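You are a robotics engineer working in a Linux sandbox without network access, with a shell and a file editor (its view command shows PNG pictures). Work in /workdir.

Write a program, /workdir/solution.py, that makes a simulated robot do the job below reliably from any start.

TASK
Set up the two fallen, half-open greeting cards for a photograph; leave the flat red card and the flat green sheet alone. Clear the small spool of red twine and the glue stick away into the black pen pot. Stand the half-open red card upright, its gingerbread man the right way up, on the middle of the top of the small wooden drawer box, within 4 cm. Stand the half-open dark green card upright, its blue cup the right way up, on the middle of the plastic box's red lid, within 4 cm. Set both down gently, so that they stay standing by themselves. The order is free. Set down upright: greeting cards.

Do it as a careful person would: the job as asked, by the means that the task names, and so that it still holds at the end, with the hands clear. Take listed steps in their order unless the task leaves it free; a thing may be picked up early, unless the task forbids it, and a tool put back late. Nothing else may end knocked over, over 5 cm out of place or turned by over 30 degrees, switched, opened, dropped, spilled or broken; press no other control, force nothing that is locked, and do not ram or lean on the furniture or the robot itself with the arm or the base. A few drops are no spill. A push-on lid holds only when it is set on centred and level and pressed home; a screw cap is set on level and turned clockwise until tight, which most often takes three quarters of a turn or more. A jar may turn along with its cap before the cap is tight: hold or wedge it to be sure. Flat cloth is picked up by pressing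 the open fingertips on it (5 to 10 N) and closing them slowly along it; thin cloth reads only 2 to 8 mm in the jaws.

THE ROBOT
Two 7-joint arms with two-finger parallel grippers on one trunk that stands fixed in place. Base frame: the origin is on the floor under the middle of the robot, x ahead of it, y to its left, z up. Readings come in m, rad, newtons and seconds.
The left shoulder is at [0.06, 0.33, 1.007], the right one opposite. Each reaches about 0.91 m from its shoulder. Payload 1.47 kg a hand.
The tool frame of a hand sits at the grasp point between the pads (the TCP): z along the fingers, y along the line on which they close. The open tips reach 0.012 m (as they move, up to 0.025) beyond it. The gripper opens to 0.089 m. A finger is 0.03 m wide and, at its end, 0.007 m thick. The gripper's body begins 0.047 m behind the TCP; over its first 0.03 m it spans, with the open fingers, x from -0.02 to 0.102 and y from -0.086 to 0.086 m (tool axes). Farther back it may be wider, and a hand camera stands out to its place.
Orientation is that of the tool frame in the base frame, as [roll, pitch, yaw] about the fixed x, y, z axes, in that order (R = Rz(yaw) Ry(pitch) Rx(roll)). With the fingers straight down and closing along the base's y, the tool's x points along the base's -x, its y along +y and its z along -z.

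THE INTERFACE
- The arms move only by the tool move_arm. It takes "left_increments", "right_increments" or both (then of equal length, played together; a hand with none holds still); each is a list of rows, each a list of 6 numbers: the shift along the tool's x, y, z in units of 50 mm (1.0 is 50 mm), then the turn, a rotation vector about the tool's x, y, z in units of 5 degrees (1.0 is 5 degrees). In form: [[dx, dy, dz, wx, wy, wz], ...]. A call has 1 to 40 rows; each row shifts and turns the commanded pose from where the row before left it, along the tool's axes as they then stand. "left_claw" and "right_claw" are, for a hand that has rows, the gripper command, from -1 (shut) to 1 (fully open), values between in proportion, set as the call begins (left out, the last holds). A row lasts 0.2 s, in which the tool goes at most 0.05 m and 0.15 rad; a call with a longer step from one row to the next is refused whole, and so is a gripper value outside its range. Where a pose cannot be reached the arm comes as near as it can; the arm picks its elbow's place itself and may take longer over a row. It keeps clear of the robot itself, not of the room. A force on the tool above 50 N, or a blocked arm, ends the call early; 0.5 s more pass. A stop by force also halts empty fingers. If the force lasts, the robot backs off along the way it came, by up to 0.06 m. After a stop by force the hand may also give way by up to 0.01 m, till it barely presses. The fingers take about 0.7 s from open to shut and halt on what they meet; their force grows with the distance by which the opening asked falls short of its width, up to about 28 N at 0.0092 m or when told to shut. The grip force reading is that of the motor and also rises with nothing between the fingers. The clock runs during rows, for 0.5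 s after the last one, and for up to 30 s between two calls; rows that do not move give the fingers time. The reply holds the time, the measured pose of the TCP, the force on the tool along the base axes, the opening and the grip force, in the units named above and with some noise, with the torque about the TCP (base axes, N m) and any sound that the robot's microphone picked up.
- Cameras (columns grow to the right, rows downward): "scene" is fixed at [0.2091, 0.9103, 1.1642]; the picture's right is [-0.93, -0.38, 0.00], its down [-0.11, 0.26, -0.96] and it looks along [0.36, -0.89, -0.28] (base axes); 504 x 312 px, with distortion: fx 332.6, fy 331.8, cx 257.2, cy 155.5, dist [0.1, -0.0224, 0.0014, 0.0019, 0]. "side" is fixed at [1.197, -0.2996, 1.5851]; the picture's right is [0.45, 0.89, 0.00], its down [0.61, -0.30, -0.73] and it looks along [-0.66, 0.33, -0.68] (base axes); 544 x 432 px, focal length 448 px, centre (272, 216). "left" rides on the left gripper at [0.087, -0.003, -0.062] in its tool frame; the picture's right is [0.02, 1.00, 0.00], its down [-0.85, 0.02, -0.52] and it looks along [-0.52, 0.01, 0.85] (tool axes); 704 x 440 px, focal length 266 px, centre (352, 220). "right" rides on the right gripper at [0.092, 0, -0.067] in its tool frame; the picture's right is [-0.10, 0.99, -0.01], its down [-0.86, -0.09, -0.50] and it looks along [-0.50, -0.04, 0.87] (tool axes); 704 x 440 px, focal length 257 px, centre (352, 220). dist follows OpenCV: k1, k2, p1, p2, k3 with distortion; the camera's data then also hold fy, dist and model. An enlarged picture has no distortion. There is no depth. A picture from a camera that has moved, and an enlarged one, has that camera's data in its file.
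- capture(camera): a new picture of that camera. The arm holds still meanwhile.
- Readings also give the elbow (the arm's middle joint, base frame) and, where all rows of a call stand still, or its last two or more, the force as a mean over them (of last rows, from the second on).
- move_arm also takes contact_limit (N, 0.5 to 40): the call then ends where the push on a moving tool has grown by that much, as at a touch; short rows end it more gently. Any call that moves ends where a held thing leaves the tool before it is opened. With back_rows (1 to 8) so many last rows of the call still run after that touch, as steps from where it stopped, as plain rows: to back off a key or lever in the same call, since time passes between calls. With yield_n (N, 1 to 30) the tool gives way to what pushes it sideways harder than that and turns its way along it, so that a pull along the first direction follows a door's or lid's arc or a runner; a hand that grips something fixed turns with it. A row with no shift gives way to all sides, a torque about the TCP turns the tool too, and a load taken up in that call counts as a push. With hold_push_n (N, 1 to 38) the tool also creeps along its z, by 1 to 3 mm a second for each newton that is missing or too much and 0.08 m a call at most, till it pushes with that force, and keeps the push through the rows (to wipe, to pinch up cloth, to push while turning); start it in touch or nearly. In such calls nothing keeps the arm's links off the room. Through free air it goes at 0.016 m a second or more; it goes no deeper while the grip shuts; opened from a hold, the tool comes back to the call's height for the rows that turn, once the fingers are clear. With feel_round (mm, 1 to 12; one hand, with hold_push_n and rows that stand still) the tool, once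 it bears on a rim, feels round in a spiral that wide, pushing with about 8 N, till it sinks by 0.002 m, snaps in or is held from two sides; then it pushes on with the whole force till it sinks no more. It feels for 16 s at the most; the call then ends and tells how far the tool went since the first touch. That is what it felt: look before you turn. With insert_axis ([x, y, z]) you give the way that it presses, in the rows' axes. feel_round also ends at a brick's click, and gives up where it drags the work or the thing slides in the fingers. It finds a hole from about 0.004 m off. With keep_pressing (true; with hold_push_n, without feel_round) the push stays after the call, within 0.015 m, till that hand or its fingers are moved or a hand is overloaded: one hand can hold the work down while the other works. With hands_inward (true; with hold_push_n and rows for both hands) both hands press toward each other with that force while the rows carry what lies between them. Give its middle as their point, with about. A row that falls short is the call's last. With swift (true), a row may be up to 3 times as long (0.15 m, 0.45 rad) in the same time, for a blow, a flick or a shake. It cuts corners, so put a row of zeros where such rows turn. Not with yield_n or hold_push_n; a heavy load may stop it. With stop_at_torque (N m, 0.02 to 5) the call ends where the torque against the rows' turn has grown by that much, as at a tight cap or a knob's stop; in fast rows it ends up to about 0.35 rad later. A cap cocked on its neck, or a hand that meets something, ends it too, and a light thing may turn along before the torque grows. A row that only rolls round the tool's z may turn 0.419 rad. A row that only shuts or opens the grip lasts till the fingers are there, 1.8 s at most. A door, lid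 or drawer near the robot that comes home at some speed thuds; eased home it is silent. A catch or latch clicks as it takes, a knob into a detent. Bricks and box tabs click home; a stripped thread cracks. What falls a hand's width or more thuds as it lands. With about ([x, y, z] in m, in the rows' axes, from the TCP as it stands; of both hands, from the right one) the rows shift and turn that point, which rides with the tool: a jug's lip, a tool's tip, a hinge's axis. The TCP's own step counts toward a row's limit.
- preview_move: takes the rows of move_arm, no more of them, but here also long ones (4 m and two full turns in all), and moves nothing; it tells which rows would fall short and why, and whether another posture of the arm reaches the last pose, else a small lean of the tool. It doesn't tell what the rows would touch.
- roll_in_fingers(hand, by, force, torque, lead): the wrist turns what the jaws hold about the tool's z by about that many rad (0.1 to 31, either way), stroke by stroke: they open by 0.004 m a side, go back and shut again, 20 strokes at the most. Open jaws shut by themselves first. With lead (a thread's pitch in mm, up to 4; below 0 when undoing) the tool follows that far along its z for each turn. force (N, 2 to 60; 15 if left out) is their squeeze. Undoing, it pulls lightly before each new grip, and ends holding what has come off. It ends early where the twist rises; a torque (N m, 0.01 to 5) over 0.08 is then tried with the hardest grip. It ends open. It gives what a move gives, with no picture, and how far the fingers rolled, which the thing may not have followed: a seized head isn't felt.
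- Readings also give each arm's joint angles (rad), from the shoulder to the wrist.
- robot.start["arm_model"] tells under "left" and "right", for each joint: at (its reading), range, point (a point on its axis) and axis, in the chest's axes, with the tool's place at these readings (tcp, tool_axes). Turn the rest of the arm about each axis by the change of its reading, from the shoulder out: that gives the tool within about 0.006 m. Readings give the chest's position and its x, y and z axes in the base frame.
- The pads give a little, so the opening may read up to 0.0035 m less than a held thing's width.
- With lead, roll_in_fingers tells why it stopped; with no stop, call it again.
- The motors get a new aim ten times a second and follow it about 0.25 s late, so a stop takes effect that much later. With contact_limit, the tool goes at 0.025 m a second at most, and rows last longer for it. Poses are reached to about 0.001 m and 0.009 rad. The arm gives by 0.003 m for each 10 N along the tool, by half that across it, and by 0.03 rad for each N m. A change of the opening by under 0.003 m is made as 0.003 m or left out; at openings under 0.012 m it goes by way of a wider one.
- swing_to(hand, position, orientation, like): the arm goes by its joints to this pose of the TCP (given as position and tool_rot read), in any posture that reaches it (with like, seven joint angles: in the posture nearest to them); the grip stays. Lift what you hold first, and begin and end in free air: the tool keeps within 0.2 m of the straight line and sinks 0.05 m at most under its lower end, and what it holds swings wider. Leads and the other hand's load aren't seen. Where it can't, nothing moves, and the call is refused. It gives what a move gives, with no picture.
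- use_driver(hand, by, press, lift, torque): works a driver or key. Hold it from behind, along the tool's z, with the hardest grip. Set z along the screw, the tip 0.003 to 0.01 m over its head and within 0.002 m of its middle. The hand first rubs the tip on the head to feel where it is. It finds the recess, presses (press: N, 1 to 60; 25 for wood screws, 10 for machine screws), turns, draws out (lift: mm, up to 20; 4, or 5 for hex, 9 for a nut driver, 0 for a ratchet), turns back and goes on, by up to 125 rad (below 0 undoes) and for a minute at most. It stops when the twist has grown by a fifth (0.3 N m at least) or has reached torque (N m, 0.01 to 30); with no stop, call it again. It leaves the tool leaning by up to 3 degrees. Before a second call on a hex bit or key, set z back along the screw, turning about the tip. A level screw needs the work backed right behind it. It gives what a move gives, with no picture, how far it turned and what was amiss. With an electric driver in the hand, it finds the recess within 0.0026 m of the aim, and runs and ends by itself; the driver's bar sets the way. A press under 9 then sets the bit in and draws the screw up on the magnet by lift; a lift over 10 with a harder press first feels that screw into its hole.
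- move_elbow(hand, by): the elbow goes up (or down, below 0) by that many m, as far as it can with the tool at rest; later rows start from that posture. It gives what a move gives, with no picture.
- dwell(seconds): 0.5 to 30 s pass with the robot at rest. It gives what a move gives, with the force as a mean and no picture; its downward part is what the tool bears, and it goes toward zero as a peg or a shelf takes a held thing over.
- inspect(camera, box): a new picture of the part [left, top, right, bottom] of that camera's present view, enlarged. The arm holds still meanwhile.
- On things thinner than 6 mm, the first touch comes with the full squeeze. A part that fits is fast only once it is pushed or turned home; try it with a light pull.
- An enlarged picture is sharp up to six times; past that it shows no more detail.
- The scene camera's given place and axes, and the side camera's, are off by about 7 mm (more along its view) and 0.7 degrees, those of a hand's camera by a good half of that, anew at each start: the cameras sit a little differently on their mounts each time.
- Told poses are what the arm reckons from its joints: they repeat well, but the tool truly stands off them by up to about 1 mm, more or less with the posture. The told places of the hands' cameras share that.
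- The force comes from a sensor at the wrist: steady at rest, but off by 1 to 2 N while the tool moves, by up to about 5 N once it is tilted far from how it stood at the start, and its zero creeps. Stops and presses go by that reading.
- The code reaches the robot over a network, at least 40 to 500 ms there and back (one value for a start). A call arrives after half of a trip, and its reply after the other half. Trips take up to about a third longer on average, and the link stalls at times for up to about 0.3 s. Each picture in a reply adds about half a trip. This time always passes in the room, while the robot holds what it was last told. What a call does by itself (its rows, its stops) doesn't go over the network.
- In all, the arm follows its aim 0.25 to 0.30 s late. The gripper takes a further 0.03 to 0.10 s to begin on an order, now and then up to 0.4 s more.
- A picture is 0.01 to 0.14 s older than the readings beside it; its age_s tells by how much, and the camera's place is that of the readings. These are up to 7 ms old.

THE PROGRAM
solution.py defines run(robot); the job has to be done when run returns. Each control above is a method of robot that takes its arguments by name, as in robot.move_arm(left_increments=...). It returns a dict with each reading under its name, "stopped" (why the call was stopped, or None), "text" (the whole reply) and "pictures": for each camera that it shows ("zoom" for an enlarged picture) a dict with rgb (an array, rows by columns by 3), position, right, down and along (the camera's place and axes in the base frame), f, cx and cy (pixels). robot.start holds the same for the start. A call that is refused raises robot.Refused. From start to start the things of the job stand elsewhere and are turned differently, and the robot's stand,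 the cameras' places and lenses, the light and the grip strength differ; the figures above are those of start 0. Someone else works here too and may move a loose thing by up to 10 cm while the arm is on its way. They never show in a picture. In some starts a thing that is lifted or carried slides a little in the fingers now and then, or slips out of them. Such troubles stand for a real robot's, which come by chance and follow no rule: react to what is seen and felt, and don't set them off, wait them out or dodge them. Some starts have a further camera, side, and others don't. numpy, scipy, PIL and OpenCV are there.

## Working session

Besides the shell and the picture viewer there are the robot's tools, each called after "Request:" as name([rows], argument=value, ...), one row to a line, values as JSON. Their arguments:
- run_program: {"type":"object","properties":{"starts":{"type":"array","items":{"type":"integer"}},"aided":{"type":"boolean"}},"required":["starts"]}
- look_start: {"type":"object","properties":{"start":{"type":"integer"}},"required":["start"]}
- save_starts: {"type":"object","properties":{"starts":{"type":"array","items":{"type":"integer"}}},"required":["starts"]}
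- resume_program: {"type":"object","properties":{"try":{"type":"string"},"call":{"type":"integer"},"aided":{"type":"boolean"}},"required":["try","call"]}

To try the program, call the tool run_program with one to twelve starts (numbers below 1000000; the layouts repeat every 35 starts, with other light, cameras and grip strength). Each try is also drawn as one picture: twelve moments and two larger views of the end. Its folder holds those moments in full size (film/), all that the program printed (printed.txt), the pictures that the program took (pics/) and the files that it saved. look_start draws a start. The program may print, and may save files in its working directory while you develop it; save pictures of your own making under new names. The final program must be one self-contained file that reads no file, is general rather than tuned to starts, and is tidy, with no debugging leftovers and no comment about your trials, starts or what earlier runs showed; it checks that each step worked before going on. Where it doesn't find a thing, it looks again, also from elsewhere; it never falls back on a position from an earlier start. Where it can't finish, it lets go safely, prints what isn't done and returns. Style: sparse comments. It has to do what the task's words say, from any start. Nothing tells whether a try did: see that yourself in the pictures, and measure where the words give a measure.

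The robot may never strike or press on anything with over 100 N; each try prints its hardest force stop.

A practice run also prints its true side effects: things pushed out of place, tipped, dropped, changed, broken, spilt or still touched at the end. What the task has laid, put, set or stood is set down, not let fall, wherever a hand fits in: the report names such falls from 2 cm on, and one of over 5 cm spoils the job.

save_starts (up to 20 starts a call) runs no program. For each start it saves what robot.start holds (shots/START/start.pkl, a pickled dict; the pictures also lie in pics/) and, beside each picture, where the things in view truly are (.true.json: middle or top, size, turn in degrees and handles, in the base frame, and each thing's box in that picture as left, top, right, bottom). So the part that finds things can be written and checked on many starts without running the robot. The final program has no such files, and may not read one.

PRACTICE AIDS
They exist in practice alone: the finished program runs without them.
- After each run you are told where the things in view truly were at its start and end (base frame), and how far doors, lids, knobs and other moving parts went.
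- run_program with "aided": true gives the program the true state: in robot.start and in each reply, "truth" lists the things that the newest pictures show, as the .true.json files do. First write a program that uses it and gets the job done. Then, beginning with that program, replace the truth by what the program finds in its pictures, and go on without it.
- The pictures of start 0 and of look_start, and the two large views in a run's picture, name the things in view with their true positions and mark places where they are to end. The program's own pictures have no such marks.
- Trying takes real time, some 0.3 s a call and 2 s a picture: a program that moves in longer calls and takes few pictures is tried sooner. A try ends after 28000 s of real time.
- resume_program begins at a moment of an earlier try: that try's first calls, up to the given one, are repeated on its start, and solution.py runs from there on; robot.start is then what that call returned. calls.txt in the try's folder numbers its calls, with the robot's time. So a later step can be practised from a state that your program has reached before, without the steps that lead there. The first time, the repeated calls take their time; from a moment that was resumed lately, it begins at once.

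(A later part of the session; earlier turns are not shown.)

```bash
cd /workdir && cat src/f_move.py src/g_plan.py
```

```text
# ---------------------------------------------------------------- moving and looking

PARK = np.array([-0.9, -0.5, 0, 2.0, 0, 1.6, 0])
TRAVEL_ROOM = 0.03


class Mover:
    """The robot, and what it knows of its surroundings. A load is a Thing placed in the tool frame."""

    def __init__(self, robot):
        self.robot, self.state = robot, robot.start
        self.arms = {hand: Arm(hand, robot.start) for hand in HANDS}
        self.offsets = {hand: np.eye(4) for hand in HANDS}
        self.commanded = {hand: self.tool(hand) for hand in HANDS}
        self.things, self.loads, self.desk = {}, {}, 0.8
        self.failed = []  # tool poses at which something went wrong

    def tool(self, hand):
        return tool_pose(self.state, hand)

    def joints(self, hand):
        return np.array(self.state[hand + "_joint angles"], float)

    def width(self, hand):
        return float(np.clip(self.state[hand + "_width"], 0, FULL_OPEN))

    def besides(self, *names):
        return [thing for thing in self.things.values() if thing.name not in names]

    def held(self, hand):
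        return Thing(self.loads[hand].name, self.tool(hand) @ self.loads[hand].T)

    def room(self, points, radii, things):
        gaps = np.min([points[..., 2] - self.desk] + [thing.distance(points) for thing in things], 0)
        return (gaps - radii).min(-1)

    def hand_room(self, hand, tools, width, things):
        balls = hand_balls(width, self.arms[hand].mount[:3, 3])
        return self.room(place(tools, balls[:, :3]), balls[:, 3] + 0.004 * (np.arange(len(balls)) >= FINGERS), things)

    def load_room(self, tools, load, things):
        points = place(tools @ load.T, load.shape.body)
        return np.min([np.ones(points.shape[:-1])] + [thing.distance(points) for thing in things], 0).min(-1)

    def arm_room(self, hand, q, things):
        """Room left around the arm: to the things, the robot itself, and whatever hangs high over the desk."""
        arm, other = self.arms[hand], HANDS[hand == "left"]
        centres, radii = arm.balls(q, FULL_OPEN)
        centres, radii = centres[..., FINGERS - 1:, :], radii[FINGERS - 1:]
        gaps = [np.hypot(centres[..., 0] - arm.shoulder[0] + 0.17, centres[..., 1]) - 0.035,
                np.maximum(self.desk + 0.66 - centres[..., 2], 0.62 - np.linalg.norm((centres - arm.shoulder)[..., :2], axis=-1))]
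        for side in HANDS:
            post = solid_distance(centres, pose(self.arms[side].shoulder - 0.12 * Z), np.array([0.065, 0.065, 0.18]), True)
            gaps.append(post + (np.arange(len(radii)) >= len(radii) - 4 if side == hand else -0.045))
        near, sizes = self.arms[other].balls(self.joints(other), FULL_OPEN)
        gaps += [np.linalg.norm(centres - p, axis=-1) - r - 0.03 for p, r in zip(near[-15:], sizes[-15:])]
        return np.minimum((np.min(gaps, 0) - radii).min(-1), self.room(centres[..., -9:, :], radii[-9:] + 0.01, things))

    def free_room(self, hand, q):
        tools, things = self.arms[hand].forward(q)[0], self.besides()
        room = np.minimum(self.hand_room(hand, tools, self.width(hand), things), self.arm_room(hand, q, things) + 0.02)
        if hand in self.loads:
            low = place(tools @ self.loads[hand].T, self.loads[hand].shape.hull)[..., 2].min(-1) - self.desk
            room = np.min([room, low - 0.02, self.load_room(tools, self.loads[hand], things)], 0)
        return room

    def rows(self, hand, goals, step):
        rows, at = [], self.commanded[hand]
        for goal in goals:
            length, angle = gap(at, goal)
            for T in glide(at, goal, int(max(length / step, angle / min(0.1, 4 * step))) + 1):
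                change, at = np.linalg.inv(at) @ T, T
                rows.append(np.r_[change[:3, 3] / 0.05, turn_of(change[:3, :3]) / np.radians(5)].tolist())
        return rows

    def rehearse(self, hand, tool, goals):
        """Ask the robot whether it can follow this path, which leads by the pose `tool`."""
        reply = self.robot.preview_move(**{hand + "_increments": self.rows(hand, goals, 0.04)[:40]})
        if "fall short" in reply["text"]:
            self.failed.append(tool)
            raise Trouble(f"the {hand} arm can't follow its path")

    def move(self, hand, goals, step=0.025, touch=None):
        """Straight moves of the tool. True if they ended at a touch."""
        rows, at = self.rows(hand, goals, step), goals[-1]
        for k in range(0, len(rows), 40):
            more = {"contact_limit": touch} if touch else {}
            self.state = self.robot.move_arm(**{hand + "_increments": rows[k:k + 40]}, **more)
            self.commanded[hand] = self.tool(hand)
            if self.state["stopped"]:
                if touch and "as was asked" in self.state["stopped"]:
                    return True
                raise Trouble(f"the {hand} arm stopped: {self.state['stopped']}")
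        length, angle = gap(self.tool(hand), at)
        if length > 0.006 or angle > 0.05:
            raise Trouble(f"the {hand} arm fell short")
        self.commanded[hand] = at
        return False

    def grip(self, hand, width):
        claw = float(np.clip(2 * width / FULL_OPEN - 1, -1, 1))
        self.state = self.robot.move_arm(**{hand + "_increments": [[0.0] * 6] * 5, hand + "_claw": claw})

    def raised(self, hand, q):
        arm = self.arms[hand]
        T = arm.forward(q)[0]
        return arm.solve(shifted(T, 0.13 * Z + 0.12 * (arm.shoulder - T[:3, 3]) * (1, 1, 0)), q[None], 12)[0][0]

    def route_room(self, hand, route):
        """The least room on a way by joints; a way that the robot might not take as it is counts as tight."""
        rooms = []
        for a, b in zip(route, route[1:]):
            t = np.linspace(0, 1, 8 + int(14 * np.abs(b - a).max()))[:, None]
            q = a + (b - a) * t
            p = self.arms[hand].forward(q)[0][:, :3, 3]
            stray = np.linalg.norm(p - p[0] - (p[-1] - p[0]) * t, axis=1).max()
            sink = min(p[0, 2], p[-1, 2]) - p[:, 2].min()
            rooms += [self.free_room(hand, q).min(), TRAVEL_ROOM + 0.1 * min(0.18 - stray, 3 * (0.04 - sink))]
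        return min(rooms)

    def route(self, hand, goal):
        """Postures that lead to this one round everything that is known, or None."""
        start = self.joints(hand)
        lifted, above = self.raised(hand, start), self.raised(hand, goal)
        between = self.raised(hand, (lifted + above) / 2)
        enough = min(TRAVEL_ROOM, self.free_room(hand, np.array([start, goal])).min() - 0.003)
        best, most = None, min(enough, 0.01)
        for vias in ([], [self.raised(hand, (start + goal) / 2)], [lifted], [above], [lifted, above], [lifted, between, above],
                     [lifted, self.raised(hand, lifted), self.raised(hand, above), above], [lifted, PARK, above]):
            room = self.route_room(hand, [start, *vias, goal])
            if room >= most:
                best, most = [*vias, goal], room
            if room >= enough:
                break
        return best

    def swing(self, hand, q, splits=3):
        T = self.arms[hand].forward(q)[0]
        try:
            self.state = self.robot.swing_to(hand=hand, position=T[:3, 3].tolist(), like=q.tolist(),
                                             orientation=Rotation.from_matrix(T[:3, :3]).as_euler("xyz").tolist())
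        except self.robot.Refused as refusal:
            if not splits:
                raise Trouble(f"the {hand} arm can't swing there: {refusal}") from None
            self.swing(hand, (self.joints(hand) + q) / 2, splits - 1)
            self.swing(hand, q, splits - 1)
        self.commanded[hand] = self.tool(hand)
        if self.state["stopped"]:
            raise Trouble(f"the {hand} arm stopped: {self.state['stopped']}")

    def travel(self, hand, goal):
        if np.abs(goal - self.joints(hand)).max() < 0.06:
            return
        route = self.route(hand, goal)
        if route is None:
            raise Trouble(f"no free way for the {hand} arm")
        for q in route:
            self.swing(hand, q)

    def bring(self, hand, goal):
        self.travel(HANDS[hand == "left"], PARK)
        self.travel(hand, goal)

    def look(self, hand, thing=None):
        """A picture from this hand, enlarged round the thing if one is given."""
        picture = self.robot.start["pictures"][hand]
        size = np.array(picture["rgb"].shape[1::-1])
        low, high = np.zeros(2), size
        if thing is not None:
            camera = self.tool(hand) @ self.arms[hand].mount
            points = (thing.hull - camera[:3, 3]) @ camera[:3, :3]
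            depth = np.maximum(points[:, 2:], 0.02)
            pixels = np.clip(points[:, :2] / depth * picture["f"] + (picture["cx"], picture["cy"]), 0, size)
            span = size * np.clip(((np.ptp(pixels, axis=0) + 0.04 * picture["f"] / depth.mean()) / size).max(), 0.18, 1)
            low = np.clip((pixels.min(0) + pixels.max(0) - span) / 2, 0, size - span)
            high = low + span
        zoom = self.robot.inspect(camera=hand, box=[int(round(v)) for v in (*low, *high)])["pictures"]["zoom"]
        view = View(zoom, hand, self.tool(hand), self.width(hand))
        view.T = view.told @ self.offsets[hand]
        return view

    def aims(self, hand, eyes, targets, downs):
        """Tool poses that put the camera at the eyes, with the targets a little above the picture's middle."""
        cameras = [pose(eye, axes(target - eye, np.cross(down, target - eye)) @ turn(-0.15 * X))
                   for eye, target, down in zip(eyes, targets, downs)]
        return np.array(cameras) @ np.linalg.inv(self.arms[hand].mount)

    def look_round(self, thing, count=2, slope=0.6, distance=0.36, whole=False, start_with=()):
        """Pictures of a thing from several directions that nothing known blocks; slope: their lean from upright."""
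        target, others = thing.centre, self.besides(thing.name, "pen pot")
        hands = [hand for hand in HANDS if hand not in self.loads]
        hand = min(hands, key=lambda h: np.linalg.norm(target - self.arms[h].shoulder))
        self.travel(HANDS[hand == "left"], PARK)
        arm, ways, eyes, downs = self.arms[hand], [], [], []
        back = unit((arm.shoulder - target) * (1, 1, 0))
        for lean in (slope, slope + 0.3):
            for way in np.sin(lean) * heading(np.arange(10) * np.pi / 5) + np.cos(lean) * Z:
                for reach in (distance, distance + 0.14):
                    for down in (back, turn(1.1 * Z) @ back, turn(-1.1 * Z) @ back):
                        ways.append(way), eyes.append(target + reach * way), downs.append(down - 0.5 * Z)
        ways, eyes = np.array(ways), np.array(eyes)
        index, q = arm.postures(self.aims(hand, eyes, [target] * len(eyes), downs), 1)
        sights = target + (eyes[index, None] - target) * np.linspace(0.04, 0.7, 30)[:, None]
        hidden = np.min([np.ones(len(q))] + [other.distance(sights).min(1) for other in others], 0)
        cost = (arm.strain(q) + 5 * np.linalg.norm(eyes[index] - target, axis=1) - 2 * ways[index, 2]
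                + 2 * ramp(hidden, 0.025, 0.005) + 100 * (self.free_room(hand, q) < 0.05))
        views = list(start_with)
        while len(views) < count and len(q):
            alike = sum(4 * ramp(ways[index] @ unit(view.eye - target), np.cos(1.5 * slope), 1) for view in views)
            k = np.argmin(cost + alike + 0.2 * np.abs(q - self.joints(hand)).max(1))
            if cost[k] > 50:
                break
            cost[k] += 100
            try:
                self.travel(hand, q[k])
            except Trouble:
                continue
            views.append(self.look(hand, None if whole else thing))
        if not views:
            raise Trouble(f"no view of the {thing.name}")
        return views


# ---------------------------------------------------------------- planning

GOALS = {"glue stick": "pen pot", "spool": "pen pot", "red card": "drawer box", "green card": "lid"}
SUPPORTS = {"drawer box": BOX_TOP, "lid": LID_FLOOR, "pen pot": POT_FLOOR}
THICKNESS = {"glue stick": 2 * STICK_RADIUS, "spool": 2 * SPOOL_RADIUS, "red card": 0.001, "green card": 0.001}
TILTS = np.radians([0, 14, -14, 28, -28, 42, -42])
HOPELESS, LIFT, BITE = 50, 0.16, 0.016

# hover and last: the postures before and after; load: the thing's pose in the tool frame
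Option = namedtuple("Option", "cost hand tool load hover last")


def opening(name):
    return THICKNESS[name] + 0.023


def card_grasps(card):
    """Tool poses on the upper outer corner of either leaf, the card's pose in the fingers, and a cost.

    In a tight place the fingers come in more steeply than the leaf lies; it lines up as it is lifted.
    """
    for side in (-1, 1):
        along, normal = leaf(side)
        on_top = card.T[2, :3] @ normal > 0.5
        for slope in np.radians([5, 22, 38, 50, 62, 76, 90]):
            back = np.cos(slope) * along + np.sin(slope) * Z
            for camera_above in (True, False):
                x = (np.cos(slope) * Z - np.sin(slope) * along) * (1 if camera_above else -1)
                T = pose(0.081 * along + 0.121 * Z + 0.025 * back, axes(-back, x))
                for steeper in (0, 0.17, 0.33, 0.5, 0.68)[:5 if on_top else 1]:
                    R, pivot = turn(side * steeper * Z), 0.093 * along
                    cost = 1.5 * (slope - 0.8) ** 2 + 2 * steeper + 6 * steeper ** 2 + 2 * (not camera_above)
                    yield card.T @ pose(pivot - R @ pivot, R) @ T, np.linalg.inv(T), cost


def round_grasps(thing):
    """The same for either end of the stick or the spool, upright or lying."""
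    height, up = 2 * thing.shape.half[2], thing.T[2, :3]
    upright, small = abs(up[2]) > 0.9, thing.name == "spool"
    tilts = TILTS if upright else np.radians([90, -90] if small else [55, -55, 70, -70])
    for end in (1, -1):
        E = thing.T @ pose(height * (end + 1) / 2 * Z, axes(end * Z, X if upright else up))
        for tilt in tilts:
            sin = np.sin(abs(tilt))
            for side in heading(np.arange(12) * np.pi / 6 if upright else np.array([-0.4, 0, 0.4])):
                back = np.cos(tilt) * Z + sin * side
                R = axes(-back, (1 if tilt >= 0 else -1) * (sin * Z - np.cos(tilt) * side))
                tool = E @ pose(tip_reach(THICKNESS[thing.name]) * back - BITE * Z - 0.003 * sin ** 4 * side, R)
                yield tool, np.linalg.inv(tool) @ thing.T, 0.5 * tilt ** 2


def way_out(tools, back, up):
    """From these poses back along the fingers and then straight up, in six steps."""
    behind = shifted(tools, -back * tools[..., :3, 2])
    return np.concatenate([glide(tools, behind, 3), glide(behind, shifted(behind, up * Z), 3)], -3)


def way_up(tools, height):
    return glide(tools, shifted(tools, height * Z), 5)


def lift_off(tools, loads, thing):
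    """Up from the grasp; a card that is gripped more steeply than it lies first swings about its fold."""
    free = shifted(tools, thing.T[:3, 3] - (tools @ loads)[..., :3, 3])
    return np.concatenate([glide(tools, free, 2), way_up(free, LIFT)], -3)


def approach(tools):
    return way_out(tools, 0.046, 0.07)


def departure(tools):
    return way_out(tools, 0.06, 0.07)


def standing_pose(support, yaw):
    """A card on the middle of its support; on the lid, equally far from both long rims."""
    R, across = turn(yaw * Z), support.T[:3, 1]
    feet = (SHAPES["red card"].hull - 0.051 * X) @ R.T @ across
    aside = across * (feet.min() + feet.max()) / 2 * (support.name == "lid")
    return pose(support.T[:3, 3] + SUPPORTS[support.name] * Z - R @ (0.051 * X) - aside, R)


def pot_spot(pot, inside, load, R, aside, margin=0.0025):
    """The lowest pose, with the tool turned so, to let the load go in the pot, and its cost.

    The first thing goes to the wall, rather on the side `aside`, to leave room for the second.
    """
    hand = hand_balls(THICKNESS[load.name] + 0.005, np.zeros(3))[:FINGERS + 12]
    fingers = hand[:FINGERS].reshape(2, -1, 4)
    body, axis = place(load.T, load.shape.body), R @ load.T[:3, 2]
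    balls = np.vstack([hand, ((fingers[:, 1:] + fingers[:, :-1]) / 2).reshape(-1, 4), np.c_[body, np.zeros(len(body))]])
    shifts = np.array([(x, y, 0) for x in range(-11, 12) for y in range(-11, 12) if x * x + y * y < 126]) * 0.002
    rim, floor = pot.T[2, 3] + POT_HEIGHT, pot.T[2, 3] + POT_FLOOR
    origins = (pot.T[:3, 3] + shifts - R @ load.centre) * (1, 1, 0)
    points = (origins[:, None] + balls[:, :3] @ R.T).astype(np.float32)
    size = (balls[:, 3] + margin + np.array([0, 0.002])[:, None, None]).astype(np.float32)

    def apart(p):
        return np.hypot(points[..., 0] - p[0], points[..., 1] - p[1])

    wall = np.maximum(0, np.maximum(POT_BORE - apart(pot.centre), apart(pot.centre) - POT_RADIUS))
    lowest = np.where(wall < size, rim + np.sqrt(np.maximum(0, size ** 2 - wall ** 2)), floor + balls[:, 3])
    for thing in inside:
        radius, _, half = thing.shape.half
        for p in thing.centre + np.linspace(-1, 1, 7)[:, None] * (half - radius) * thing.T[:3, 2]:
            lowest = np.maximum(lowest, (apart(p) < radius + size - 0.001) * (p[2] + radius + size))
    heights = (lowest - points[..., 2]).max(2)
    fall, safe_fall = heights + (body @ R[2]).min() - floor
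    cost = 10 * fall + 20 * np.minimum(safe_fall, fall + 0.03) + 2 * HOPELESS * (fall > 0.088)
    if not inside:
        foot = shifts - load.shape.half[2] * np.sign(axis[2]) * axis * (1, 1, 0)
        from_wall = POT_BORE - load.shape.half[0] - np.linalg.norm(foot, axis=1)
        cost += 0.3 + 20 * fall + 400 * np.maximum(0, from_wall - 0.005) - 15 * foot @ aside
    k = np.argmin(cost)
    if cost[k] > HOPELESS and margin > 0.001:
        tool, cost = pot_spot(pot, inside, load, R, aside, 0.0008)
        return tool, cost + 4
    return pose(origins[k] + heights[0, k] * Z, R), cost[k] + 2 * (1 - abs(axis[2]))


class Planner(Mover):
    def within_reach(self, hand, tools):
        return np.linalg.norm(tools[:, :3, 3] - 0.22 * tools[:, :3, 2] - self.arms[hand].shoulder, axis=1) < 0.78

    def toward(self, hand, thing):
        return unit((self.arms[hand].shoulder - thing.centre) * (1, 1, 0))

    def options(self, hand, tools, loads, costs, first, second):
        """Postures from which the arm can follow both paths; it comes in along `first` and leaves along `second`."""
        for failed in self.failed:
            costs = costs + 2 * ramp(np.linalg.norm((tools - failed)[:, :3] * (1, 1, 1, 10), axis=(1, 2)), 0.8, 0)
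        arm, keep = self.arms[hand], np.flatnonzero(self.within_reach(hand, tools) & (costs < HOPELESS))
        if not len(keep):
            return []
        keep = keep[np.argsort(costs[keep])[:80]]
        index, q = arm.postures(tools[keep], 2)
        index = keep[index]
        (way_in, strain_in), (way_off, strain_off) = arm.follow(q, first[index]), arm.follow(q, second[index])
        cost = costs[index] + np.maximum(strain_in, strain_off)
        for k in np.flatnonzero(cost < HOPELESS):
            room = self.arm_room(hand, np.vstack([q[k], way_in[k, 1::2], way_off[k, ::2]]), self.besides()).min()
            cost[k] += 2 * ramp(room, 0.04, 0) + HOPELESS * (room < 0)
        return [Option(cost[k], hand, tools[index[k]], loads[index[k]], way_in[k, -1], way_off[k, -1])
                for k in np.argsort(cost) if cost[k] < HOPELESS]

    def picks(self, hand, thing):
        tools, loads, costs = map(np.array, zip(*(card_grasps if thing.name in CARDS else round_grasps)(thing)))
        width, others = opening(thing.name), self.besides(thing.name)
        coming, lift = approach(tools), lift_off(tools, loads, thing)
        poses = np.concatenate([tools[:, None], coming, lift], 1)
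        room = self.hand_room(hand, poses, width, others).min(1)
        beside = self.hand_room(hand, shifted(poses, 0.02 * Z), width, others).min(1)
        cramped = np.minimum(room, self.hand_room(hand, poses[:, :7], width, [thing]).min(1)) < 0.001
        costs += 2 * ramp(room, 0.012, 0) + ramp(beside, 0.025, 0) + HOPELESS * cramped
        return self.options(hand, tools, loads, costs, coming, lift)

    def contents(self):
        return [self.things[name] for name in SMALL if self.is_done(name)]

    def pot_places(self, hand, load):
        pot = self.things["pen pot"]
        axis, back = load.T[:3, 2] * np.sign(load.T[:3, 2] @ load.centre), self.toward(hand, pot)
        plumb = -np.arctan2(axis[0], axis[2])
        tilts = plumb + np.array([0, 0.08, -0.08, 0.15, -0.15]) if load.name == "glue stick" else np.r_[plumb, TILTS]
        turns = np.array([turn(a * Z) @ axes(-Z, back) @ turn(tilt * Y) for a in np.arange(12) * np.pi / 6 for tilt in tilts])
        near = self.within_reach(hand, np.array([pose(pot.centre + 0.04 * Z, R) for R in turns]))
        turns = turns[near & (turns[:, :, 2] @ back < 0.1) & (turns[:, 2, 2] < -0.2)]
        if not len(turns):
            return []
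        tools, costs = map(np.array, zip(*(pot_spot(pot, self.contents(), load, R, back) for R in turns)))
        others = [thing for thing in self.besides(load.name) if np.linalg.norm(thing.centre - pot.centre) > POT_RADIUS + 0.01]
        path = way_up(tools, 0.13)
        room = self.hand_room(hand, np.concatenate([tools[:, None], path], 1), opening(load.name), others).min(1)
        costs += ramp(room, 0.03, 0) + HOPELESS * (room < 0.005)
        return self.options(hand, tools, [load.T] * len(tools), costs, path, path)

    def card_places(self, hand, load):
        """The card rather shows its front to the robot. It stands level along the lid, or across it on both rims."""
        target = self.things[GOALS[load.name]]
        angles = np.arange(24) * np.pi / 12
        cards = np.array([standing_pose(target, np.arctan2(target.T[1, 0], target.T[0, 0]) + a) for a in angles])
        tools = cards @ np.linalg.inv(load.T)
        costs = 0.4 * (1 - cards[:, :3, :3] @ leaf(-1)[1] @ unit(-target.centre * (1, 1, 0)))
        if target.name == "lid":
            costs += np.tile([0, 0.7, 4, 7, 7, 6, 2, 6, 7, 7, 4, 0.7], 2)
        coming, leaving = way_up(tools, 0.07), departure(tools)
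        poses = np.concatenate([tools[:, None], coming, leaving], 1)
        room = np.minimum(self.hand_room(hand, poses, opening(load.name), self.besides(load.name)).min(1),
                          self.load_room(coming, load, self.besides(load.name, target.name)).min(1))
        costs += ramp(room, 0.03, 0) + HOPELESS * (room < 0.005)
        return self.options(hand, tools, [load.T] * len(tools), costs, coming, leaving)

    def places(self, hand, load):
        return (self.card_places if load.name in CARDS else self.pot_places)(hand, load)

    def plan(self, name):
        """The best way to pick the thing up such that the same hand can set it down, or None."""
        best, least = None, HOPELESS
        for hand in HANDS:
            places = {}
            for pick in self.picks(hand, self.things[name]):
                if pick.cost > least:
                    break
                load = Thing(name, pick.load)
                hold = tuple(np.round(np.r_[load.centre, load.T[:3, 2]], 3))
                if hold not in places:
                    places[hold] = self.places(hand, load)
                for option in places[hold]:
                    cost = pick.cost + option.cost + 0.25 * np.linalg.norm(option.hover - pick.last)
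                    if cost < least:
                        best, least = pick._replace(cost=cost), cost
        return best

    def is_covered(self, name):
        above = [place(other.T, other.shape.body) - drop * Z for other in self.besides(name)
                 for drop in np.arange(0.01, 0.1, 0.01)]
        return self.things[name].distance(np.vstack(above)).min() < -0.004

    def is_done(self, name):
        if name not in self.things or GOALS[name] not in self.things:
            return False
        thing, target = self.things[name], self.things[GOALS[name]]
        off = thing.centre - target.T[:3, 3]
        if target.name == "pen pot":
            return np.hypot(*off[:2]) < POT_BORE and off[2] < POT_HEIGHT
        return (np.hypot(*off[:2]) < 0.03 and thing.T[2, 2] > np.cos(0.14)
                and abs(off[2] - CARD_HEIGHT / 2 - SUPPORTS[target.name]) < 0.012)
```

```bash
cd /workdir && cat src/h_track.py src/i_job.py
```

```text
# ---------------------------------------------------------------- keeping track of things

DESK = np.array([(0.0, -0.95), (1.0, 0.95)])
# The left camera's place, aim and picture-down heading for an overview; the right one mirrors them.
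OVERVIEW = (((0.32, 0.50, 1.28), (0.42, 0.54), -170), ((0.62, 0.32, 1.25), (0.66, 0.28), 110),
            ((0.68, 0.02, 1.24), (0.68, 0.02), 150), ((0.36, 0.04, 1.22), (0.60, 0.04), 160),
            ((0.44, 0.46, 1.20), (0.62, 0.22), -150), ((0.44, 0.18, 1.26), (0.52, 0.22), 60))
CONVINCING = {"lid": 0.3, "green card": 0.33, "red card": 0.33, "drawer box": 0.28, "pen pot": 0.23,
              "glue stick": 0.32, "spool": 0.27}


class Misplaced(Trouble):
    """A thing is not where it was thought to be."""

    def __init__(self, name):
        super().__init__(f"the {name} isn't where it should be")
        self.name = name


class Tracker(Planner):
    def __init__(self, robot):
        super().__init__(robot)
        self.trusted = set()  # things that a second look has just found unmoved

    def overview(self, sway=0):
        views = []
        for hand, mirror in zip(HANDS, np.array([(1, 1, 1), (1, -1, 1)])):
            cameras = []
            for eye, aim, down in OVERVIEW:
                eye = (eye + 0.05 * sway * heading(2.4 * len(cameras))) * mirror
                along = np.array([*aim, 0.76]) * mirror - eye
                cameras.append(pose(eye, axes(along, np.cross(heading(np.radians(down)) * mirror, along))))
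            for q in self.arms[hand].postures(np.array(cameras) @ np.linalg.inv(self.arms[hand].mount), 1)[1]:
                with suppress(Trouble):
                    self.bring(hand, q)
                    views.append(self.look(hand))
        if not views:
            raise Trouble("no view of the desk")
        return views

    def note(self, thing):
        before = self.things.get(thing.name)
        self.trusted.discard(thing.name)
        if before and np.linalg.norm(thing.centre - before.centre) < 0.006:
            self.trusted.add(thing.name)
        elif before and thing.name == "pen pot":
            for inner in self.contents():
                inner.T = shifted(inner.T, thing.centre - before.centre)
        self.things[thing.name] = thing

    def spot(self, name, views, area, floor, any_way=False, doubt=0.002):
        """Likely poses of a thing that rests on this floor, whose height is in some doubt."""
        others, rests, small = self.besides(name), SHAPES[name].rests, name in SMALL
        tilt, found = 0.2 if name in CARDS else 0.01, []
        if name == "pen pot":  # it may stand on a mat
            floor, doubt = floor + 0.004, max(doubt, 0.006)
        for guess in guesses(name, views, others, area, floor, rests if any_way else rests[:1], 8 if small else 5):
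            thing = fit(guess, views, others, (0.02, 0.02, doubt, tilt, tilt, 0.3), floor, reaches=NARROW if small else WIDE)
            thing.score *= np.exp(-0.5 * ((thing.hull[:, 2].min() - floor) / (0.008 + 1.2 * doubt)) ** 4)
            found.append(thing)
        return found

    def in_pot(self, thing):
        return thing.name in SMALL and "pen pot" in self.things and self.things["pen pot"].distance(thing.centre) < 0

    def refit(self, thing, views):
        """The thing near its believed pose; a card is turned over if its picture shows on the other leaf."""
        tilt = 0.1 if thing.name in CARDS or self.in_pot(thing) else 0.01
        others, play = self.besides(thing.name), (0.01, 0.01, 0.003, tilt, tilt, 0.2)
        seen = fit(thing, views, others, play)
        if thing.name in CARDS:
            seen = likeliest([seen, fit(thing, views, others, play, reaches=WIDE)])
            seen = likeliest([seen, fit(Thing(thing.name, seen.T @ FLIP), views, others, play)], 1.3)
        return seen

    def examine(self, thing):
        """Take the thing's pose from two new, close pictures. Gives them if they bear it out."""
        views = self.look_round(thing, slope=0.12 if self.in_pot(thing) else 0.6)
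        seen = self.refit(thing, views)
        if seen.score < CONVINCING[thing.name]:
            return []
        self.note(seen)
        return views

    def choose(self, name, found):
        """Take the first of the likely poses that a closer look bears out; else the thing counts as lost."""
        tried = []
        for thing in sorted(found, key=lambda thing: -thing.score):
            if thing.score < 0.6 * CONVINCING[name] or len(tried) == 3:
                break
            if all(np.linalg.norm(thing.centre - other.centre) > 0.01 for other in tried):
                tried.append(thing)
                with suppress(Trouble):
                    if views := self.examine(thing):
                        return views
        self.things.pop(name, None)
        return []

    def search(self, name, views, area, found=()):
        """Look for a thing at rest in any way, on the desk or on what stands there."""
        found = [*found, *self.spot(name, views, area, self.desk, True)]
        for base in self.besides():
            low, high = np.maximum(area[0], base.hull[:, :2].min(0)), np.minimum(area[1], base.hull[:, :2].max(0))
            if name in GOALS and base.name in SUPPORTS and (high - low > 0.02).all():
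                for level in [SUPPORTS[base.name]] + [POT_HEIGHT] * (base.name == "pen pot"):
                    found += self.spot(name, views, (low, high), base.T[2, 3] + level, True)
        return self.choose(name, found)

    def get_bearings(self):
        """Find the desk, the cameras' offsets and the things."""
        views = self.overview()
        self.desk = desk_height(views, DESK)
        for doubt, names in ((0.01, [name for name in SHAPES if name not in SMALL]), (0.002, SHAPES)):
            self.things = {}
            for name in names:
                best = likeliest(self.spot(name, views, DESK, self.desk, doubt=doubt))
                if best and best.score > 0.6 * CONVINCING[name]:
                    self.things[name] = best
            if not self.things:
                raise Trouble("nothing is seen on the desk")
            calibrate(self.besides(), views, self.offsets)
            self.desk = np.median([thing.hull[:, 2].min() for thing in self.besides("pen pot") or self.besides()])
        close = []
        for name in SHAPES:
            close += self.choose(name, self.spot(name, views, DESK, self.desk)) or self.search(name, views, DESK)
        calibrate(self.besides(), views + close, self.offsets, reaches=(0.004, 0.003, 0.003))
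        self.trusted.clear()

    def locate(self, ghost):
        """Look for a thing round the place where it was last known to be."""
        views = self.look_round(ghost, count=3, distance=0.4, whole=True)
        self.search(ghost.name, views, ghost.centre[:2] + np.array([[-0.16], [0.16]]), [self.refit(ghost, views)])

    def review(self, thing):
        """Look how a thing stands now, and for it if it isn't there."""
        inside = self.contents()
        if thing.name in SUPPORTS or not self.examine(thing):
            self.locate(thing)
        if thing in inside:  # deep in the pot it may be out of sight
            self.things.setdefault(thing.name, thing)
        if thing.name == "pen pot":
            for inner in inside:
                self.review(inner)

    def look_over(self):
        """Look at the cards and what things were put on or in, and closer at any that seems out of place."""
        views = self.overview()
        for thing in self.besides(*SMALL):
            if self.refit(thing, views).score < 0.7 * CONVINCING[thing.name]:
                self.review(thing)

    def sees(self, hand, name):
        """One picture from where the hand is, to correct a thing's place a little."""
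        thing, view = self.things[name], self.look(hand, self.things[name])
        others = self.besides(name) + ([self.held(hand)] if hand in self.loads else [])
        seen = fit(thing, [view], others, (0.006, 0.006, 0.0005, 0.005, 0.005, 0.08))
        if seen.support > CONVINCING[name] and np.abs(seen.hull - thing.hull).max() < 0.009:
            self.things[name] = seen
        return self.things[name] is seen

    def sees_past_load(self, hand, name):
        if hand not in self.loads:
            return False
        here = self.commanded[hand]
        path = glide(here, shifted(here, 0.09 * unit(-here[:3, 0] * (1, 1, 0))), 4)
        (track,), (strain,) = self.arms[hand].follow(self.joints(hand)[None], path[None])
        if np.isinf(strain) or self.free_room(hand, track).min() < 0.02:
            return False
        self.move(hand, path[-1:])
        seen = self.sees(hand, name)
        self.move(hand, [here])
        return seen

    def confirm(self, hand, name):
        if not (self.sees(hand, name) or self.sees_past_load(hand, name) or name in self.trusted):
            raise Misplaced(name)

    def holds(self, hand):
        return self.width(hand) > max(0.0003, THICKNESS[self.loads[hand].name] - 0.008)

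    def check_load(self, hand):
        """See that the hand still holds its load, and how it sits in the fingers now."""
        name, tool = self.loads[hand].name, self.tool(hand)
        if name in SMALL and not self.holds(hand):
            raise Misplaced(name)
        views, frame = [self.look(hand, self.held(hand))], tool[:3, :3]
        if name in SMALL:
            seen = fit(self.held(hand), views, [], (0.004, 0.0005, 0.006, 0.005, 0.1, 0.005), frame=frame)
        else:
            seen = likeliest([fit(Thing(name, tool @ pose(R=turn(swing * Y)) @ self.loads[hand].T), views, [],
                                  (0.012, 0.001, 0.012, 0.02, 0.15, 0.02), frame=frame, reaches=WIDE)
                              for swing in (0, 0.12, -0.12, 0.25, -0.25, 0.4, -0.4)], 1.07)
        if seen.support > 0.9 * CONVINCING[name]:
            self.loads[hand] = Thing(name, np.linalg.inv(tool) @ seen.T)
        elif not self.holds(hand):
            raise Misplaced(name)


# ---------------------------------------------------------------- the job

ATTEMPTS, SEARCHES, ROUNDS = 7, 3, 45


class Job(Tracker):
    def __init__(self, robot):
        super().__init__(robot)
        self.retreat = {}  # for a hand that is down among the things: the poses that lead out again
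        self.attempts, self.searches, self.checked = dict.fromkeys(GOALS, 0), 0, False

    def back_off(self, hand):
        if hand in self.retreat:
            self.move(hand, self.retreat.pop(hand))

    def take(self, name, pick):
        hand, grasp = pick.hand, np.linalg.inv(self.things[name].T) @ pick.tool
        self.bring(hand, pick.hover)
        self.rehearse(hand, pick.tool, [approach(pick.tool)[2], pick.tool, shifted(pick.tool, LIFT * Z)])
        self.grip(hand, opening(name))
        for stage in (1, 0):
            self.confirm(hand, name)
            tool = self.things[name].T @ grasp
            path = [tool, *approach(tool)[[2, 5]]]
            self.retreat[hand] = path[stage + 1:]
            if self.move(hand, [path[stage]], step=0.005, touch=4):
                self.failed.append(tool)
                raise Trouble(f"the hand touched something on its way to the {name}")
        self.confirm(hand, name)
        self.grip(hand, 0)
        lift = lift_off(tool, pick.load, self.things.pop(name))
        self.loads[hand], self.retreat[hand] = Thing(name, pick.load), lift[-1:]
        self.trusted.clear()
        if name in SMALL and not self.holds(hand):
            self.failed.append(tool)
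            raise Misplaced(name)
        self.move(hand, lift[1:3], step=0.008)
        self.back_off(hand)
        self.check_load(hand)

    def carry(self, hand):
        """Bring the load over its goal, and see both again from there."""
        name = self.loads[hand].name
        self.travel(HANDS[hand == "left"], PARK)
        options = self.places(hand, self.loads[hand]) if GOALS[name] in self.things else []
        for option in sorted(options, key=lambda o: o.cost + 0.25 * np.linalg.norm(o.hover - self.joints(hand)))[:6]:
            if self.route(hand, option.hover) is not None:
                self.travel(hand, option.hover)
                self.check_load(hand)
                self.confirm(hand, GOALS[name])
                return option
        raise Trouble(f"there is no way to set the {name} down")

    def put_in(self, hand, option):
        pot, load = self.things["pen pot"], self.loads[hand]
        tool, cost = pot_spot(pot, self.contents(), load, option.tool[:3, :3], self.toward(hand, pot))
        if cost > HOPELESS or gap(option.load, load.T)[1] > 0.08:
            raise Trouble(f"the {load.name} has shifted in the fingers")
        self.rehearse(hand, option.tool, [tool])
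        self.retreat[hand] = [shifted(tool, 0.13 * Z)]
        self.move(hand, self.retreat[hand])
        touched = self.move(hand, [tool], step=0.004, touch=2.5)
        foot = min(place(self.held(hand).T, np.array([0 * Z, 2 * load.shape.centre])), key=lambda p: p[2])
        if touched and self.held(hand).centre[2] > pot.T[2, 3] + POT_HEIGHT:
            self.failed.append(tool)
            raise Misplaced("pen pot")
        self.grip(hand, THICKNESS[load.name] + 0.005)
        del self.loads[hand]
        self.things[load.name] = Thing(load.name, pose((*foot[:2], pot.T[2, 3] + POT_FLOOR)))
        self.move(hand, [shifted(self.commanded[hand], 0.05 * Z)], step=0.008)

    def stand(self, hand, option):
        name, planned = self.loads[hand].name, option.tool @ option.load
        card = standing_pose(self.things[GOALS[name]], np.arctan2(planned[1, 0], planned[0, 0]))

        def above(*heights):
            tool = card @ np.linalg.inv(self.loads[hand].T)
            if gap(tool, option.tool)[1] > 0.25:
                raise Trouble(f"the {name} has shifted in the fingers")
            return [shifted(tool, height * Z) for height in heights]

        self.rehearse(hand, option.tool, [*above(0.07, 0), *departure(*above(0))[[2, 5]]])
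        self.retreat[hand] = above(0.07)
        self.move(hand, self.retreat[hand], step=0.01)
        if not self.move(hand, above(0.025), step=0.005, touch=3):
            self.check_load(hand)
            if not (self.move(hand, above(0.025, 0.008), step=0.003, touch=3)
                    or self.move(hand, above(-0.012), step=0.0005, touch=1.5)):
                raise Misplaced(GOALS[name])
        self.check_load(hand)
        held = self.held(hand)
        if held.hull[:, 2].min() > card[2, 3] + 0.008 or held.T[2, 2] < np.cos(0.07):
            raise Trouble(f"the {name} doesn't rest on its lower edges")
        self.release(hand)

    def release(self, hand):
        """Open the fingers round a load that rests, and draw them off it."""
        thing = self.held(hand)
        self.grip(hand, opening(thing.name))
        del self.loads[hand]
        self.things[thing.name] = thing
        self.retreat[hand] = departure(self.commanded[hand])[[2, 5]]
        self.move(hand, self.retreat[hand][:1], step=0.008)

    def deliver(self, hand):
        name = self.loads[hand].name
        for _ in range(4):
            try:
                return (self.put_in if name in SMALL else self.stand)(hand, self.carry(hand))
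            except Trouble as trouble:
                if hand not in self.loads or not self.holds(hand):
                    raise
                print("Trying again:", trouble)
                self.back_off(hand)
                self.check_load(hand)
                if isinstance(trouble, Misplaced) and trouble.name in self.things:
                    self.review(self.things[trouble.name])
        raise Trouble(f"the {name} can't be set down")

    def let_go(self, hand):
        """Lower the load until it rests on whatever is below it."""
        drop = self.held(hand).hull[:, 2].min() - self.desk + 0.004
        self.move(hand, [shifted(self.commanded[hand], -drop * Z)], step=0.004, touch=2.5)
        self.release(hand)

    def attempt(self, name, pick):
        hand, ghost = pick.hand, self.things[name]
        try:
            self.take(name, pick)
            self.deliver(hand)
        except Trouble as trouble:
            print("Trying again:", trouble)
            if hand in self.loads and self.holds(hand):
                self.back_off(hand)
                self.bring(hand, pick.last)
                self.let_go(hand)
            elif hand in self.loads:
                ghost = Thing(name, shifted(ghost.T, (self.held(hand).centre - ghost.centre) * (1, 1, 0)))
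                del self.loads[hand]
        self.back_off(hand)
        self.review(self.things.get(name, ghost))

    def advance(self):
        """Do the next thing that needs doing. False once there is none."""
        pending = [name for name in GOALS if not self.is_done(name) and self.attempts[name] < ATTEMPTS]
        for name in sorted((name for name in pending if {name, GOALS[name]} <= set(self.things)), key=self.is_covered):
            if pick := self.plan(name):
                self.attempts[name] += 1
                self.checked = False
                self.attempt(name, pick)
                return True
        if pending and self.searches < SEARCHES:
            self.searches += 1
            views = self.overview(self.searches)
            for name in SHAPES:
                if name in pending or name not in self.things:
                    self.search(name, views, DESK)
        elif not self.checked:
            self.checked = True
            self.look_over()
        else:
            return False
        return True

    def free_hands(self):
        for hand in HANDS:
            if hand in self.loads and not self.holds(hand):
                del self.loads[hand]
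            with suppress(Trouble):
                if hand in self.loads:
                    self.let_go(hand)
                self.back_off(hand)

    def work(self):
        for _ in range(ROUNDS):
            try:
                if not self.things:
                    self.get_bearings()
                if not self.advance():
                    break
            except Trouble as trouble:
                print("Trying again:", trouble)
                self.free_hands()
        for hand in HANDS:
            with suppress(Trouble):
                self.travel(hand, PARK)
        left = [f"the {name} isn't {'in' if name in SMALL else 'standing on'} the {goal}"
                for name, goal in GOALS.items() if not self.is_done(name)]
        print("Not done: " + "; ".join(left) if left else "All done.")


def run(robot):
    Job(robot).work()
```

```bash
cd /workdir && cat devsrc/log.py devsrc/drop.py; cat lg.sh vw.py t21.py t22.py sub.py; ls; ls runs | tail -30
```

```text
# ---------------------------------------------------------------- DEV LOGGING
import pickle,time,traceback
_N={'lid':'lid','green card':'cocoa thank-you card','red card':'gingerbread greeting card','drawer box':'small drawer box','pen pot':'pen pot','glue stick':'glue stick','spool':'twine spool'}
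_L=dict(log=[],views=[],fits=[],job=None,truth={},depth=0)
def _log(*a):
    j=_L['job']; _L['log'].append('%6.1f '%j.state['time_s']+' '.join(str(x) for x in a))
def _r(v,k=1e3): return np.round(np.asarray(v)*k,1).tolist()
class _Robot:
    def __init__(s,r): s._r=r; s.start=r.start; s.Refused=r.Refused
    def __getattr__(s,n):
        f=getattr(s._r,n)
        def g(**k):
            out=f(**k)
            if 'truth' in out: _L['truth']={t['name']:t for t in out['truth']}
            if n=='move_arm':
                h='left' if 'left_increments' in k else 'right'
                _log('   mv',h[0],len(k[h+'_increments']),k.get(h+'_claw',''),k.get('contact_limit',''),_r(out[h+'_position']),'F',_r(out[h+'_ft_force'],1),'w',out[h+'_width'],out['stopped'] or '',[l for l in out['text'].splitlines() if 'sound' in l.lower() or 'thud' in l])
            elif n=='swing_to':
                h=k['hand']; _log('   sw',h[0],_r(out[h+'_position']),'dq %.2f'%np.abs(np.array(out[h+'_joint angles'])-k['like']).max(),'w',out[h+'_width'],out['stopped'] or '')
            return out
        return g
_look=Mover.look
def look(self,hand,thing=None):
    v=_look(self,hand,thing); v.n=len(_L['views']); v.truth=_L['truth']
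    _L['views'].append(dict(rgb=cv2.imencode('.png',v.rgb)[1],f=v.f,cx=v.middle[0]+.5,cy=v.middle[1]+.5,position=v.told[:3,3],right=v.told[:3,0],down=v.told[:3,1],along=v.told[:3,2],
        hand=hand,tool=self.tool(hand),width=self.width(hand),what=thing and thing.name,truth=_L['truth'],T=v.T,things={n:t.T for n,t in self.things.items()},
        held={self.loads[h].name:self.held(h).T for h in self.loads},desk=self.desk))
    return v
Mover.look=look
_fit=fit
def fit(thing,views,others,play,floor=None,**k):
    new=_fit(thing,views,others,play,floor,**k)
    if floor is None and not (_L.get('quiet')):
        t=views[-1].truth.get(_N[thing.name]); st=thing.step_to(new)
        _log('  fit',thing.name,[v.n for v in views],'%.2f/%.2f'%(new.support,new.score),'step',_r(st[:3]),_r(st[3:],57.3),*(['err',_r(new.centre-t['centre']),t.get('tilt')] if t and 'centre' in t else []))
        _L['fits'].append((thing.name,[v.n for v in views],thing.T,new.T,new.score))
    return new
def _wrap(cls,name,show=lambda s,a,r:''):
    f=getattr(cls,name)
    def g(self,*a,**k):
        _log(name,*[x if isinstance(x,str) else x.name for x in a if isinstance(x,(str,Thing))]); t0=time.process_time()
        try: r=f(self,*a,**k)
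        except Trouble as e:
            _log(name,'TROUBLE',e); raise
        x=show(self,a,r)
        if x: _log(' ->',x,'cpu %.1f'%(time.process_time()-t0))
        return r
    setattr(cls,name,g)
_wrap(Planner,'plan',lambda s,a,r:'none' if r is None else '%s %.1f tilt %d steeper %d'%(r.hand,r.cost,np.degrees(np.arccos(min(1,-r.tool[2,2]))),np.degrees(gap(r.tool@r.load,s.things[a[0]].T)[1])))
_wrap(Tracker,'get_bearings',lambda s,a,r:'desk %.4f '%s.desk+' '.join('%s %s'%(n,_r(t.centre)) for n,t in s.things.items()))
_wrap(Tracker,'choose',lambda s,a,r:' '.join('%s %.2f %s'%(t.name[:3],t.score,np.round(t.centre,2)) for t in sorted(a[1],key=lambda t:-t.score)[:3])+' taken'*bool(r))
for _n in ('locate','search','confirm','check_load','overview'): _wrap(Tracker,_n)
for _n in ('take','carry','put_in','stand','let_go','review','look_over','free_hands'):
    if hasattr(Job,_n): _wrap(Job,_n)
_cl=Tracker.check_load
def _cl2(self,hand):
    b=self.held(hand); n0=len(_L['fits']); k0=len(_L['log'])
    try: _cl(self,hand)
    finally:
        F=_L['fits'][n0:]
        if len(F)>1:
            k=int(np.argmax([f[4] for f in F])); del _L['fits'][n0:]; _L['fits'].append(F[k])
            lines=_L['log'][k0:]; fl=[l for l in lines if ' fit ' in l]; del _L['log'][k0:]
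            st=b.step_to(Thing(b.name,F[k][3])); _L['log']+=[l for l in lines if ' fit ' not in l]+[fl[k]+' #%d slid %s %s'%(k,_r(st[:3]),_r(st[3:],57.3))]
Tracker.check_load=_cl2
_init=Job.__init__
def _i(self,robot): _init(self,robot); _L['job']=self
Job.__init__=_i
_run=run
def run(robot):
    try: _run(_Robot(robot))
    except Exception:
        traceback.print_exc(limit=-4); _log(traceback.format_exc())
    finally:
        open('log.txt','w').write('\n'.join(_L['log'])+'\n')
        pickle.dump(dict(views=_L['views'],fits=_L['fits']),open('views.pkl','wb'))


# fault injection: open the fingers behind the program's back
_D={}
def _slip(self,hand,stage):
    if hand not in self.loads: return
    name=self.loads[hand].name
    if not _D:
        rng=np.random.default_rng(int(time.time()*1000)%2**31)
        for n in GOALS: _D[n]=rng.choice(['lift','swing','swing','hover']) if rng.random()<(0.75 if n in CARDS else 0.4) else None
        _D['rng']=rng
    if _D.get(name)!=stage: return
    _D[name]=None; _log('INJECTED DROP',name,stage,_r(self.held(hand).centre)); print('INJECTED DROP',name,stage)
    self.grip(hand,THICKNESS[name]+0.014); self.grip(hand,0)
    raise Trouble('the held thing left the tool')
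_swing=Mover.swing
def swing(self,hand,q,splits=3):
    if hand in self.loads:
        _slip(self,hand,'none')
        if _D.get(self.loads[hand].name)=='swing':
            q0=self.joints(hand); _swing(self,hand,q0+(q-q0)*_D['rng'].uniform(0.15,0.9)); _slip(self,hand,'swing')
    _swing(self,hand,q,splits)
Mover.swing=swing
_take=Job.take
def take(self,name,pick):
    _take(self,name,pick); _slip(self,pick.hand,'lift')
Job.take=take
_carry=Job.carry
def carry(self,hand,*a):
    r=_carry(self,hand,*a); _slip(self,hand,'hover'); return r
Job.carry=carry
#!/bin/sh
# short log of a run
sed -n '/-> desk/,$p' runs/$1/log.txt | grep -v -E '^ *[0-9.]+ +(sw . .* w [0-9.]+ $|mv . .* w [0-9.]+  \[\]$|confirm [lr]|check_load [lr]|carry [lr]|choose)' | cut -c1-${2:-170}
from dev import *
def views(run):
    d=pickle.load(open(f'/workdir/runs/{run}/views.pkl','rb')); V=[]
    class L:
        def __getitem__(s,i):
            v=d['views'][i]; w=View(dict(v,rgb=cv2.imdecode(v['rgb'],1)),v['hand'],v['tool'],v['width']); w.T=v['T']; w.info=v; return w
        def __len__(s): return len(d['views'])
    return d,L()
if __name__=='__main__':
    ims=[]
    for a in sys.argv[1:]:
        run,ns=a.split(':'); d,V=views(run)
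        for n in map(int,ns.split(',')):
            v=V[n]; th=[Thing(f[0],f[3]) for f in d['fits'] if n in f[1]]
            im=draw(v,th); im[v.free==0]=im[v.free==0]//2+np.uint8([0,40,0]); cv2.putText(im,'%s %d %s'%(run[4:],n,' '.join('%.2f'%f[4] for f in d['fits'] if n in f[1])),(5,25),0,0.8,(0,255,255),2); ims.append(im)
    mont(ims,'v/a.png',3 if len(ims)!=4 else 2,0.75 if len(ims)>4 else 1)
from dev import *
from tab import truth
class Fake:
    def __init__(s,st): s.start=st
name=sys.argv[1]; N=int(sys.argv[2])
for s in [int(a) for a in sys.argv[3:]] or range(35):
    rng=np.random.default_rng(s)
    st=pickle.load(open(f'shots/{s}/start.pkl','rb')); T=truth(s)
    P=Planner(Fake(st)); P.state=dict(st,**{h+'_joint angles':PARK for h in HANDS})
    P.things={n:true_thing(n,T[NAMES[n]]) for n in SHAPES}; P.desk=T['glue stick']['foot_top_z'][0]
    for k in list(GOALS)[:list(GOALS).index(name)]:
        if name=='spool': P.things[k]=Thing(k,shifted(P.things['pen pot'].T,(-0.02,0,0.004)))
        else: P.things.pop(k)
    T0=P.things[name].T; line=''; n=0
    while n<N:
        d=rng.uniform(0.03,0.1)*heading(rng.uniform(0,2*np.pi)); th=Thing(name,shifted(T0,d))
        if min(o.distance(place(th.T,th.shape.body)).min() for o in P.besides(name))<0.002: continue
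        n+=1; P.things[name]=th; p=P.plan(name)
        line+=' %s'%('NONE%s'%np.round(d[:2]*100).astype(int) if p is None else '%s%.0f'%(p.hand[0],p.cost))
    print('%2d'%s,line,flush=True)
from vw import *
for a in sys.argv[1:]:
    run,name,n0,n1=a.split(':'); d,V=views(run); name=[n for n in NAMES if n.startswith(name)][0]
    vs=[V[n] for n in range(int(n0),int(n1))]; info=vs[0].info; t=[v.info['truth'][NAMES[name]] for v in vs if NAMES[name] in v.info['truth']][0]; c=np.array(t['centre'])
    others=[Thing(n,T) for n,T in info['things'].items() if n!=name]; t0=time.time()
    G=leaning_guesses(name,vs,others,DESK if len(vs)>5 else c[:2]+np.array([[-0.16],[0.16]])+0.04,info['desk']); t1=time.time()
    F=[likeliest([fit(Thing(name,g.T@S),vs,others,(0.01,0.01,0.01,0.2,0.2,0.2),reaches=WIDE) for S in (np.eye(4),FLIP)]) for g in G]
    print(a,'tilt',t['tilt'],'%.1fs %.1fs'%(t1-t0,time.time()-t1),' | '.join('%.2f d%d t%d'%(f.score,1e3*np.linalg.norm(f.centre-c),np.degrees(np.arccos(f.T[2,2]))) for f in F))
def sub(p,a,b):
    p='/workdir/src/'+p if '/' not in p else p
    s=open(p).read(); assert s.count(a)==1,(p,a,s.count(a)); open(p,'w').write(s.replace(a,b))
all.py
bench.py
data
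dev.py
devsrc
exp
lg.sh
mk.sh
mont.py
pics
runs
shots
solution.py
src
src_v1
start0
sub.py
t1.py
t10.py
t11.py
t12.py
t13.py
t14.py
t15.py
t16.py
t17.py
t18.py
t19.py
t2.py
t20.py
t21.py
t22.py
t3.py
t4.py
t5.py
t6.py
t7.py
t8.py
t9.py
tab.py
v
vw.py
zz.py
016_start1
016_start2
016_start4
017_start0
018_start0
019_start1
019_start3
019_start5
019_start6
019_start7
019_start8
020_start5
021_start13
021_start19
021_start26
021_start30
021_start5
021_start9
022_start10
022_start14
022_start17
022_start23
022_start26
022_start28
022_start31
022_start33
023_start11
023_start12
023_start17
023_start31
```

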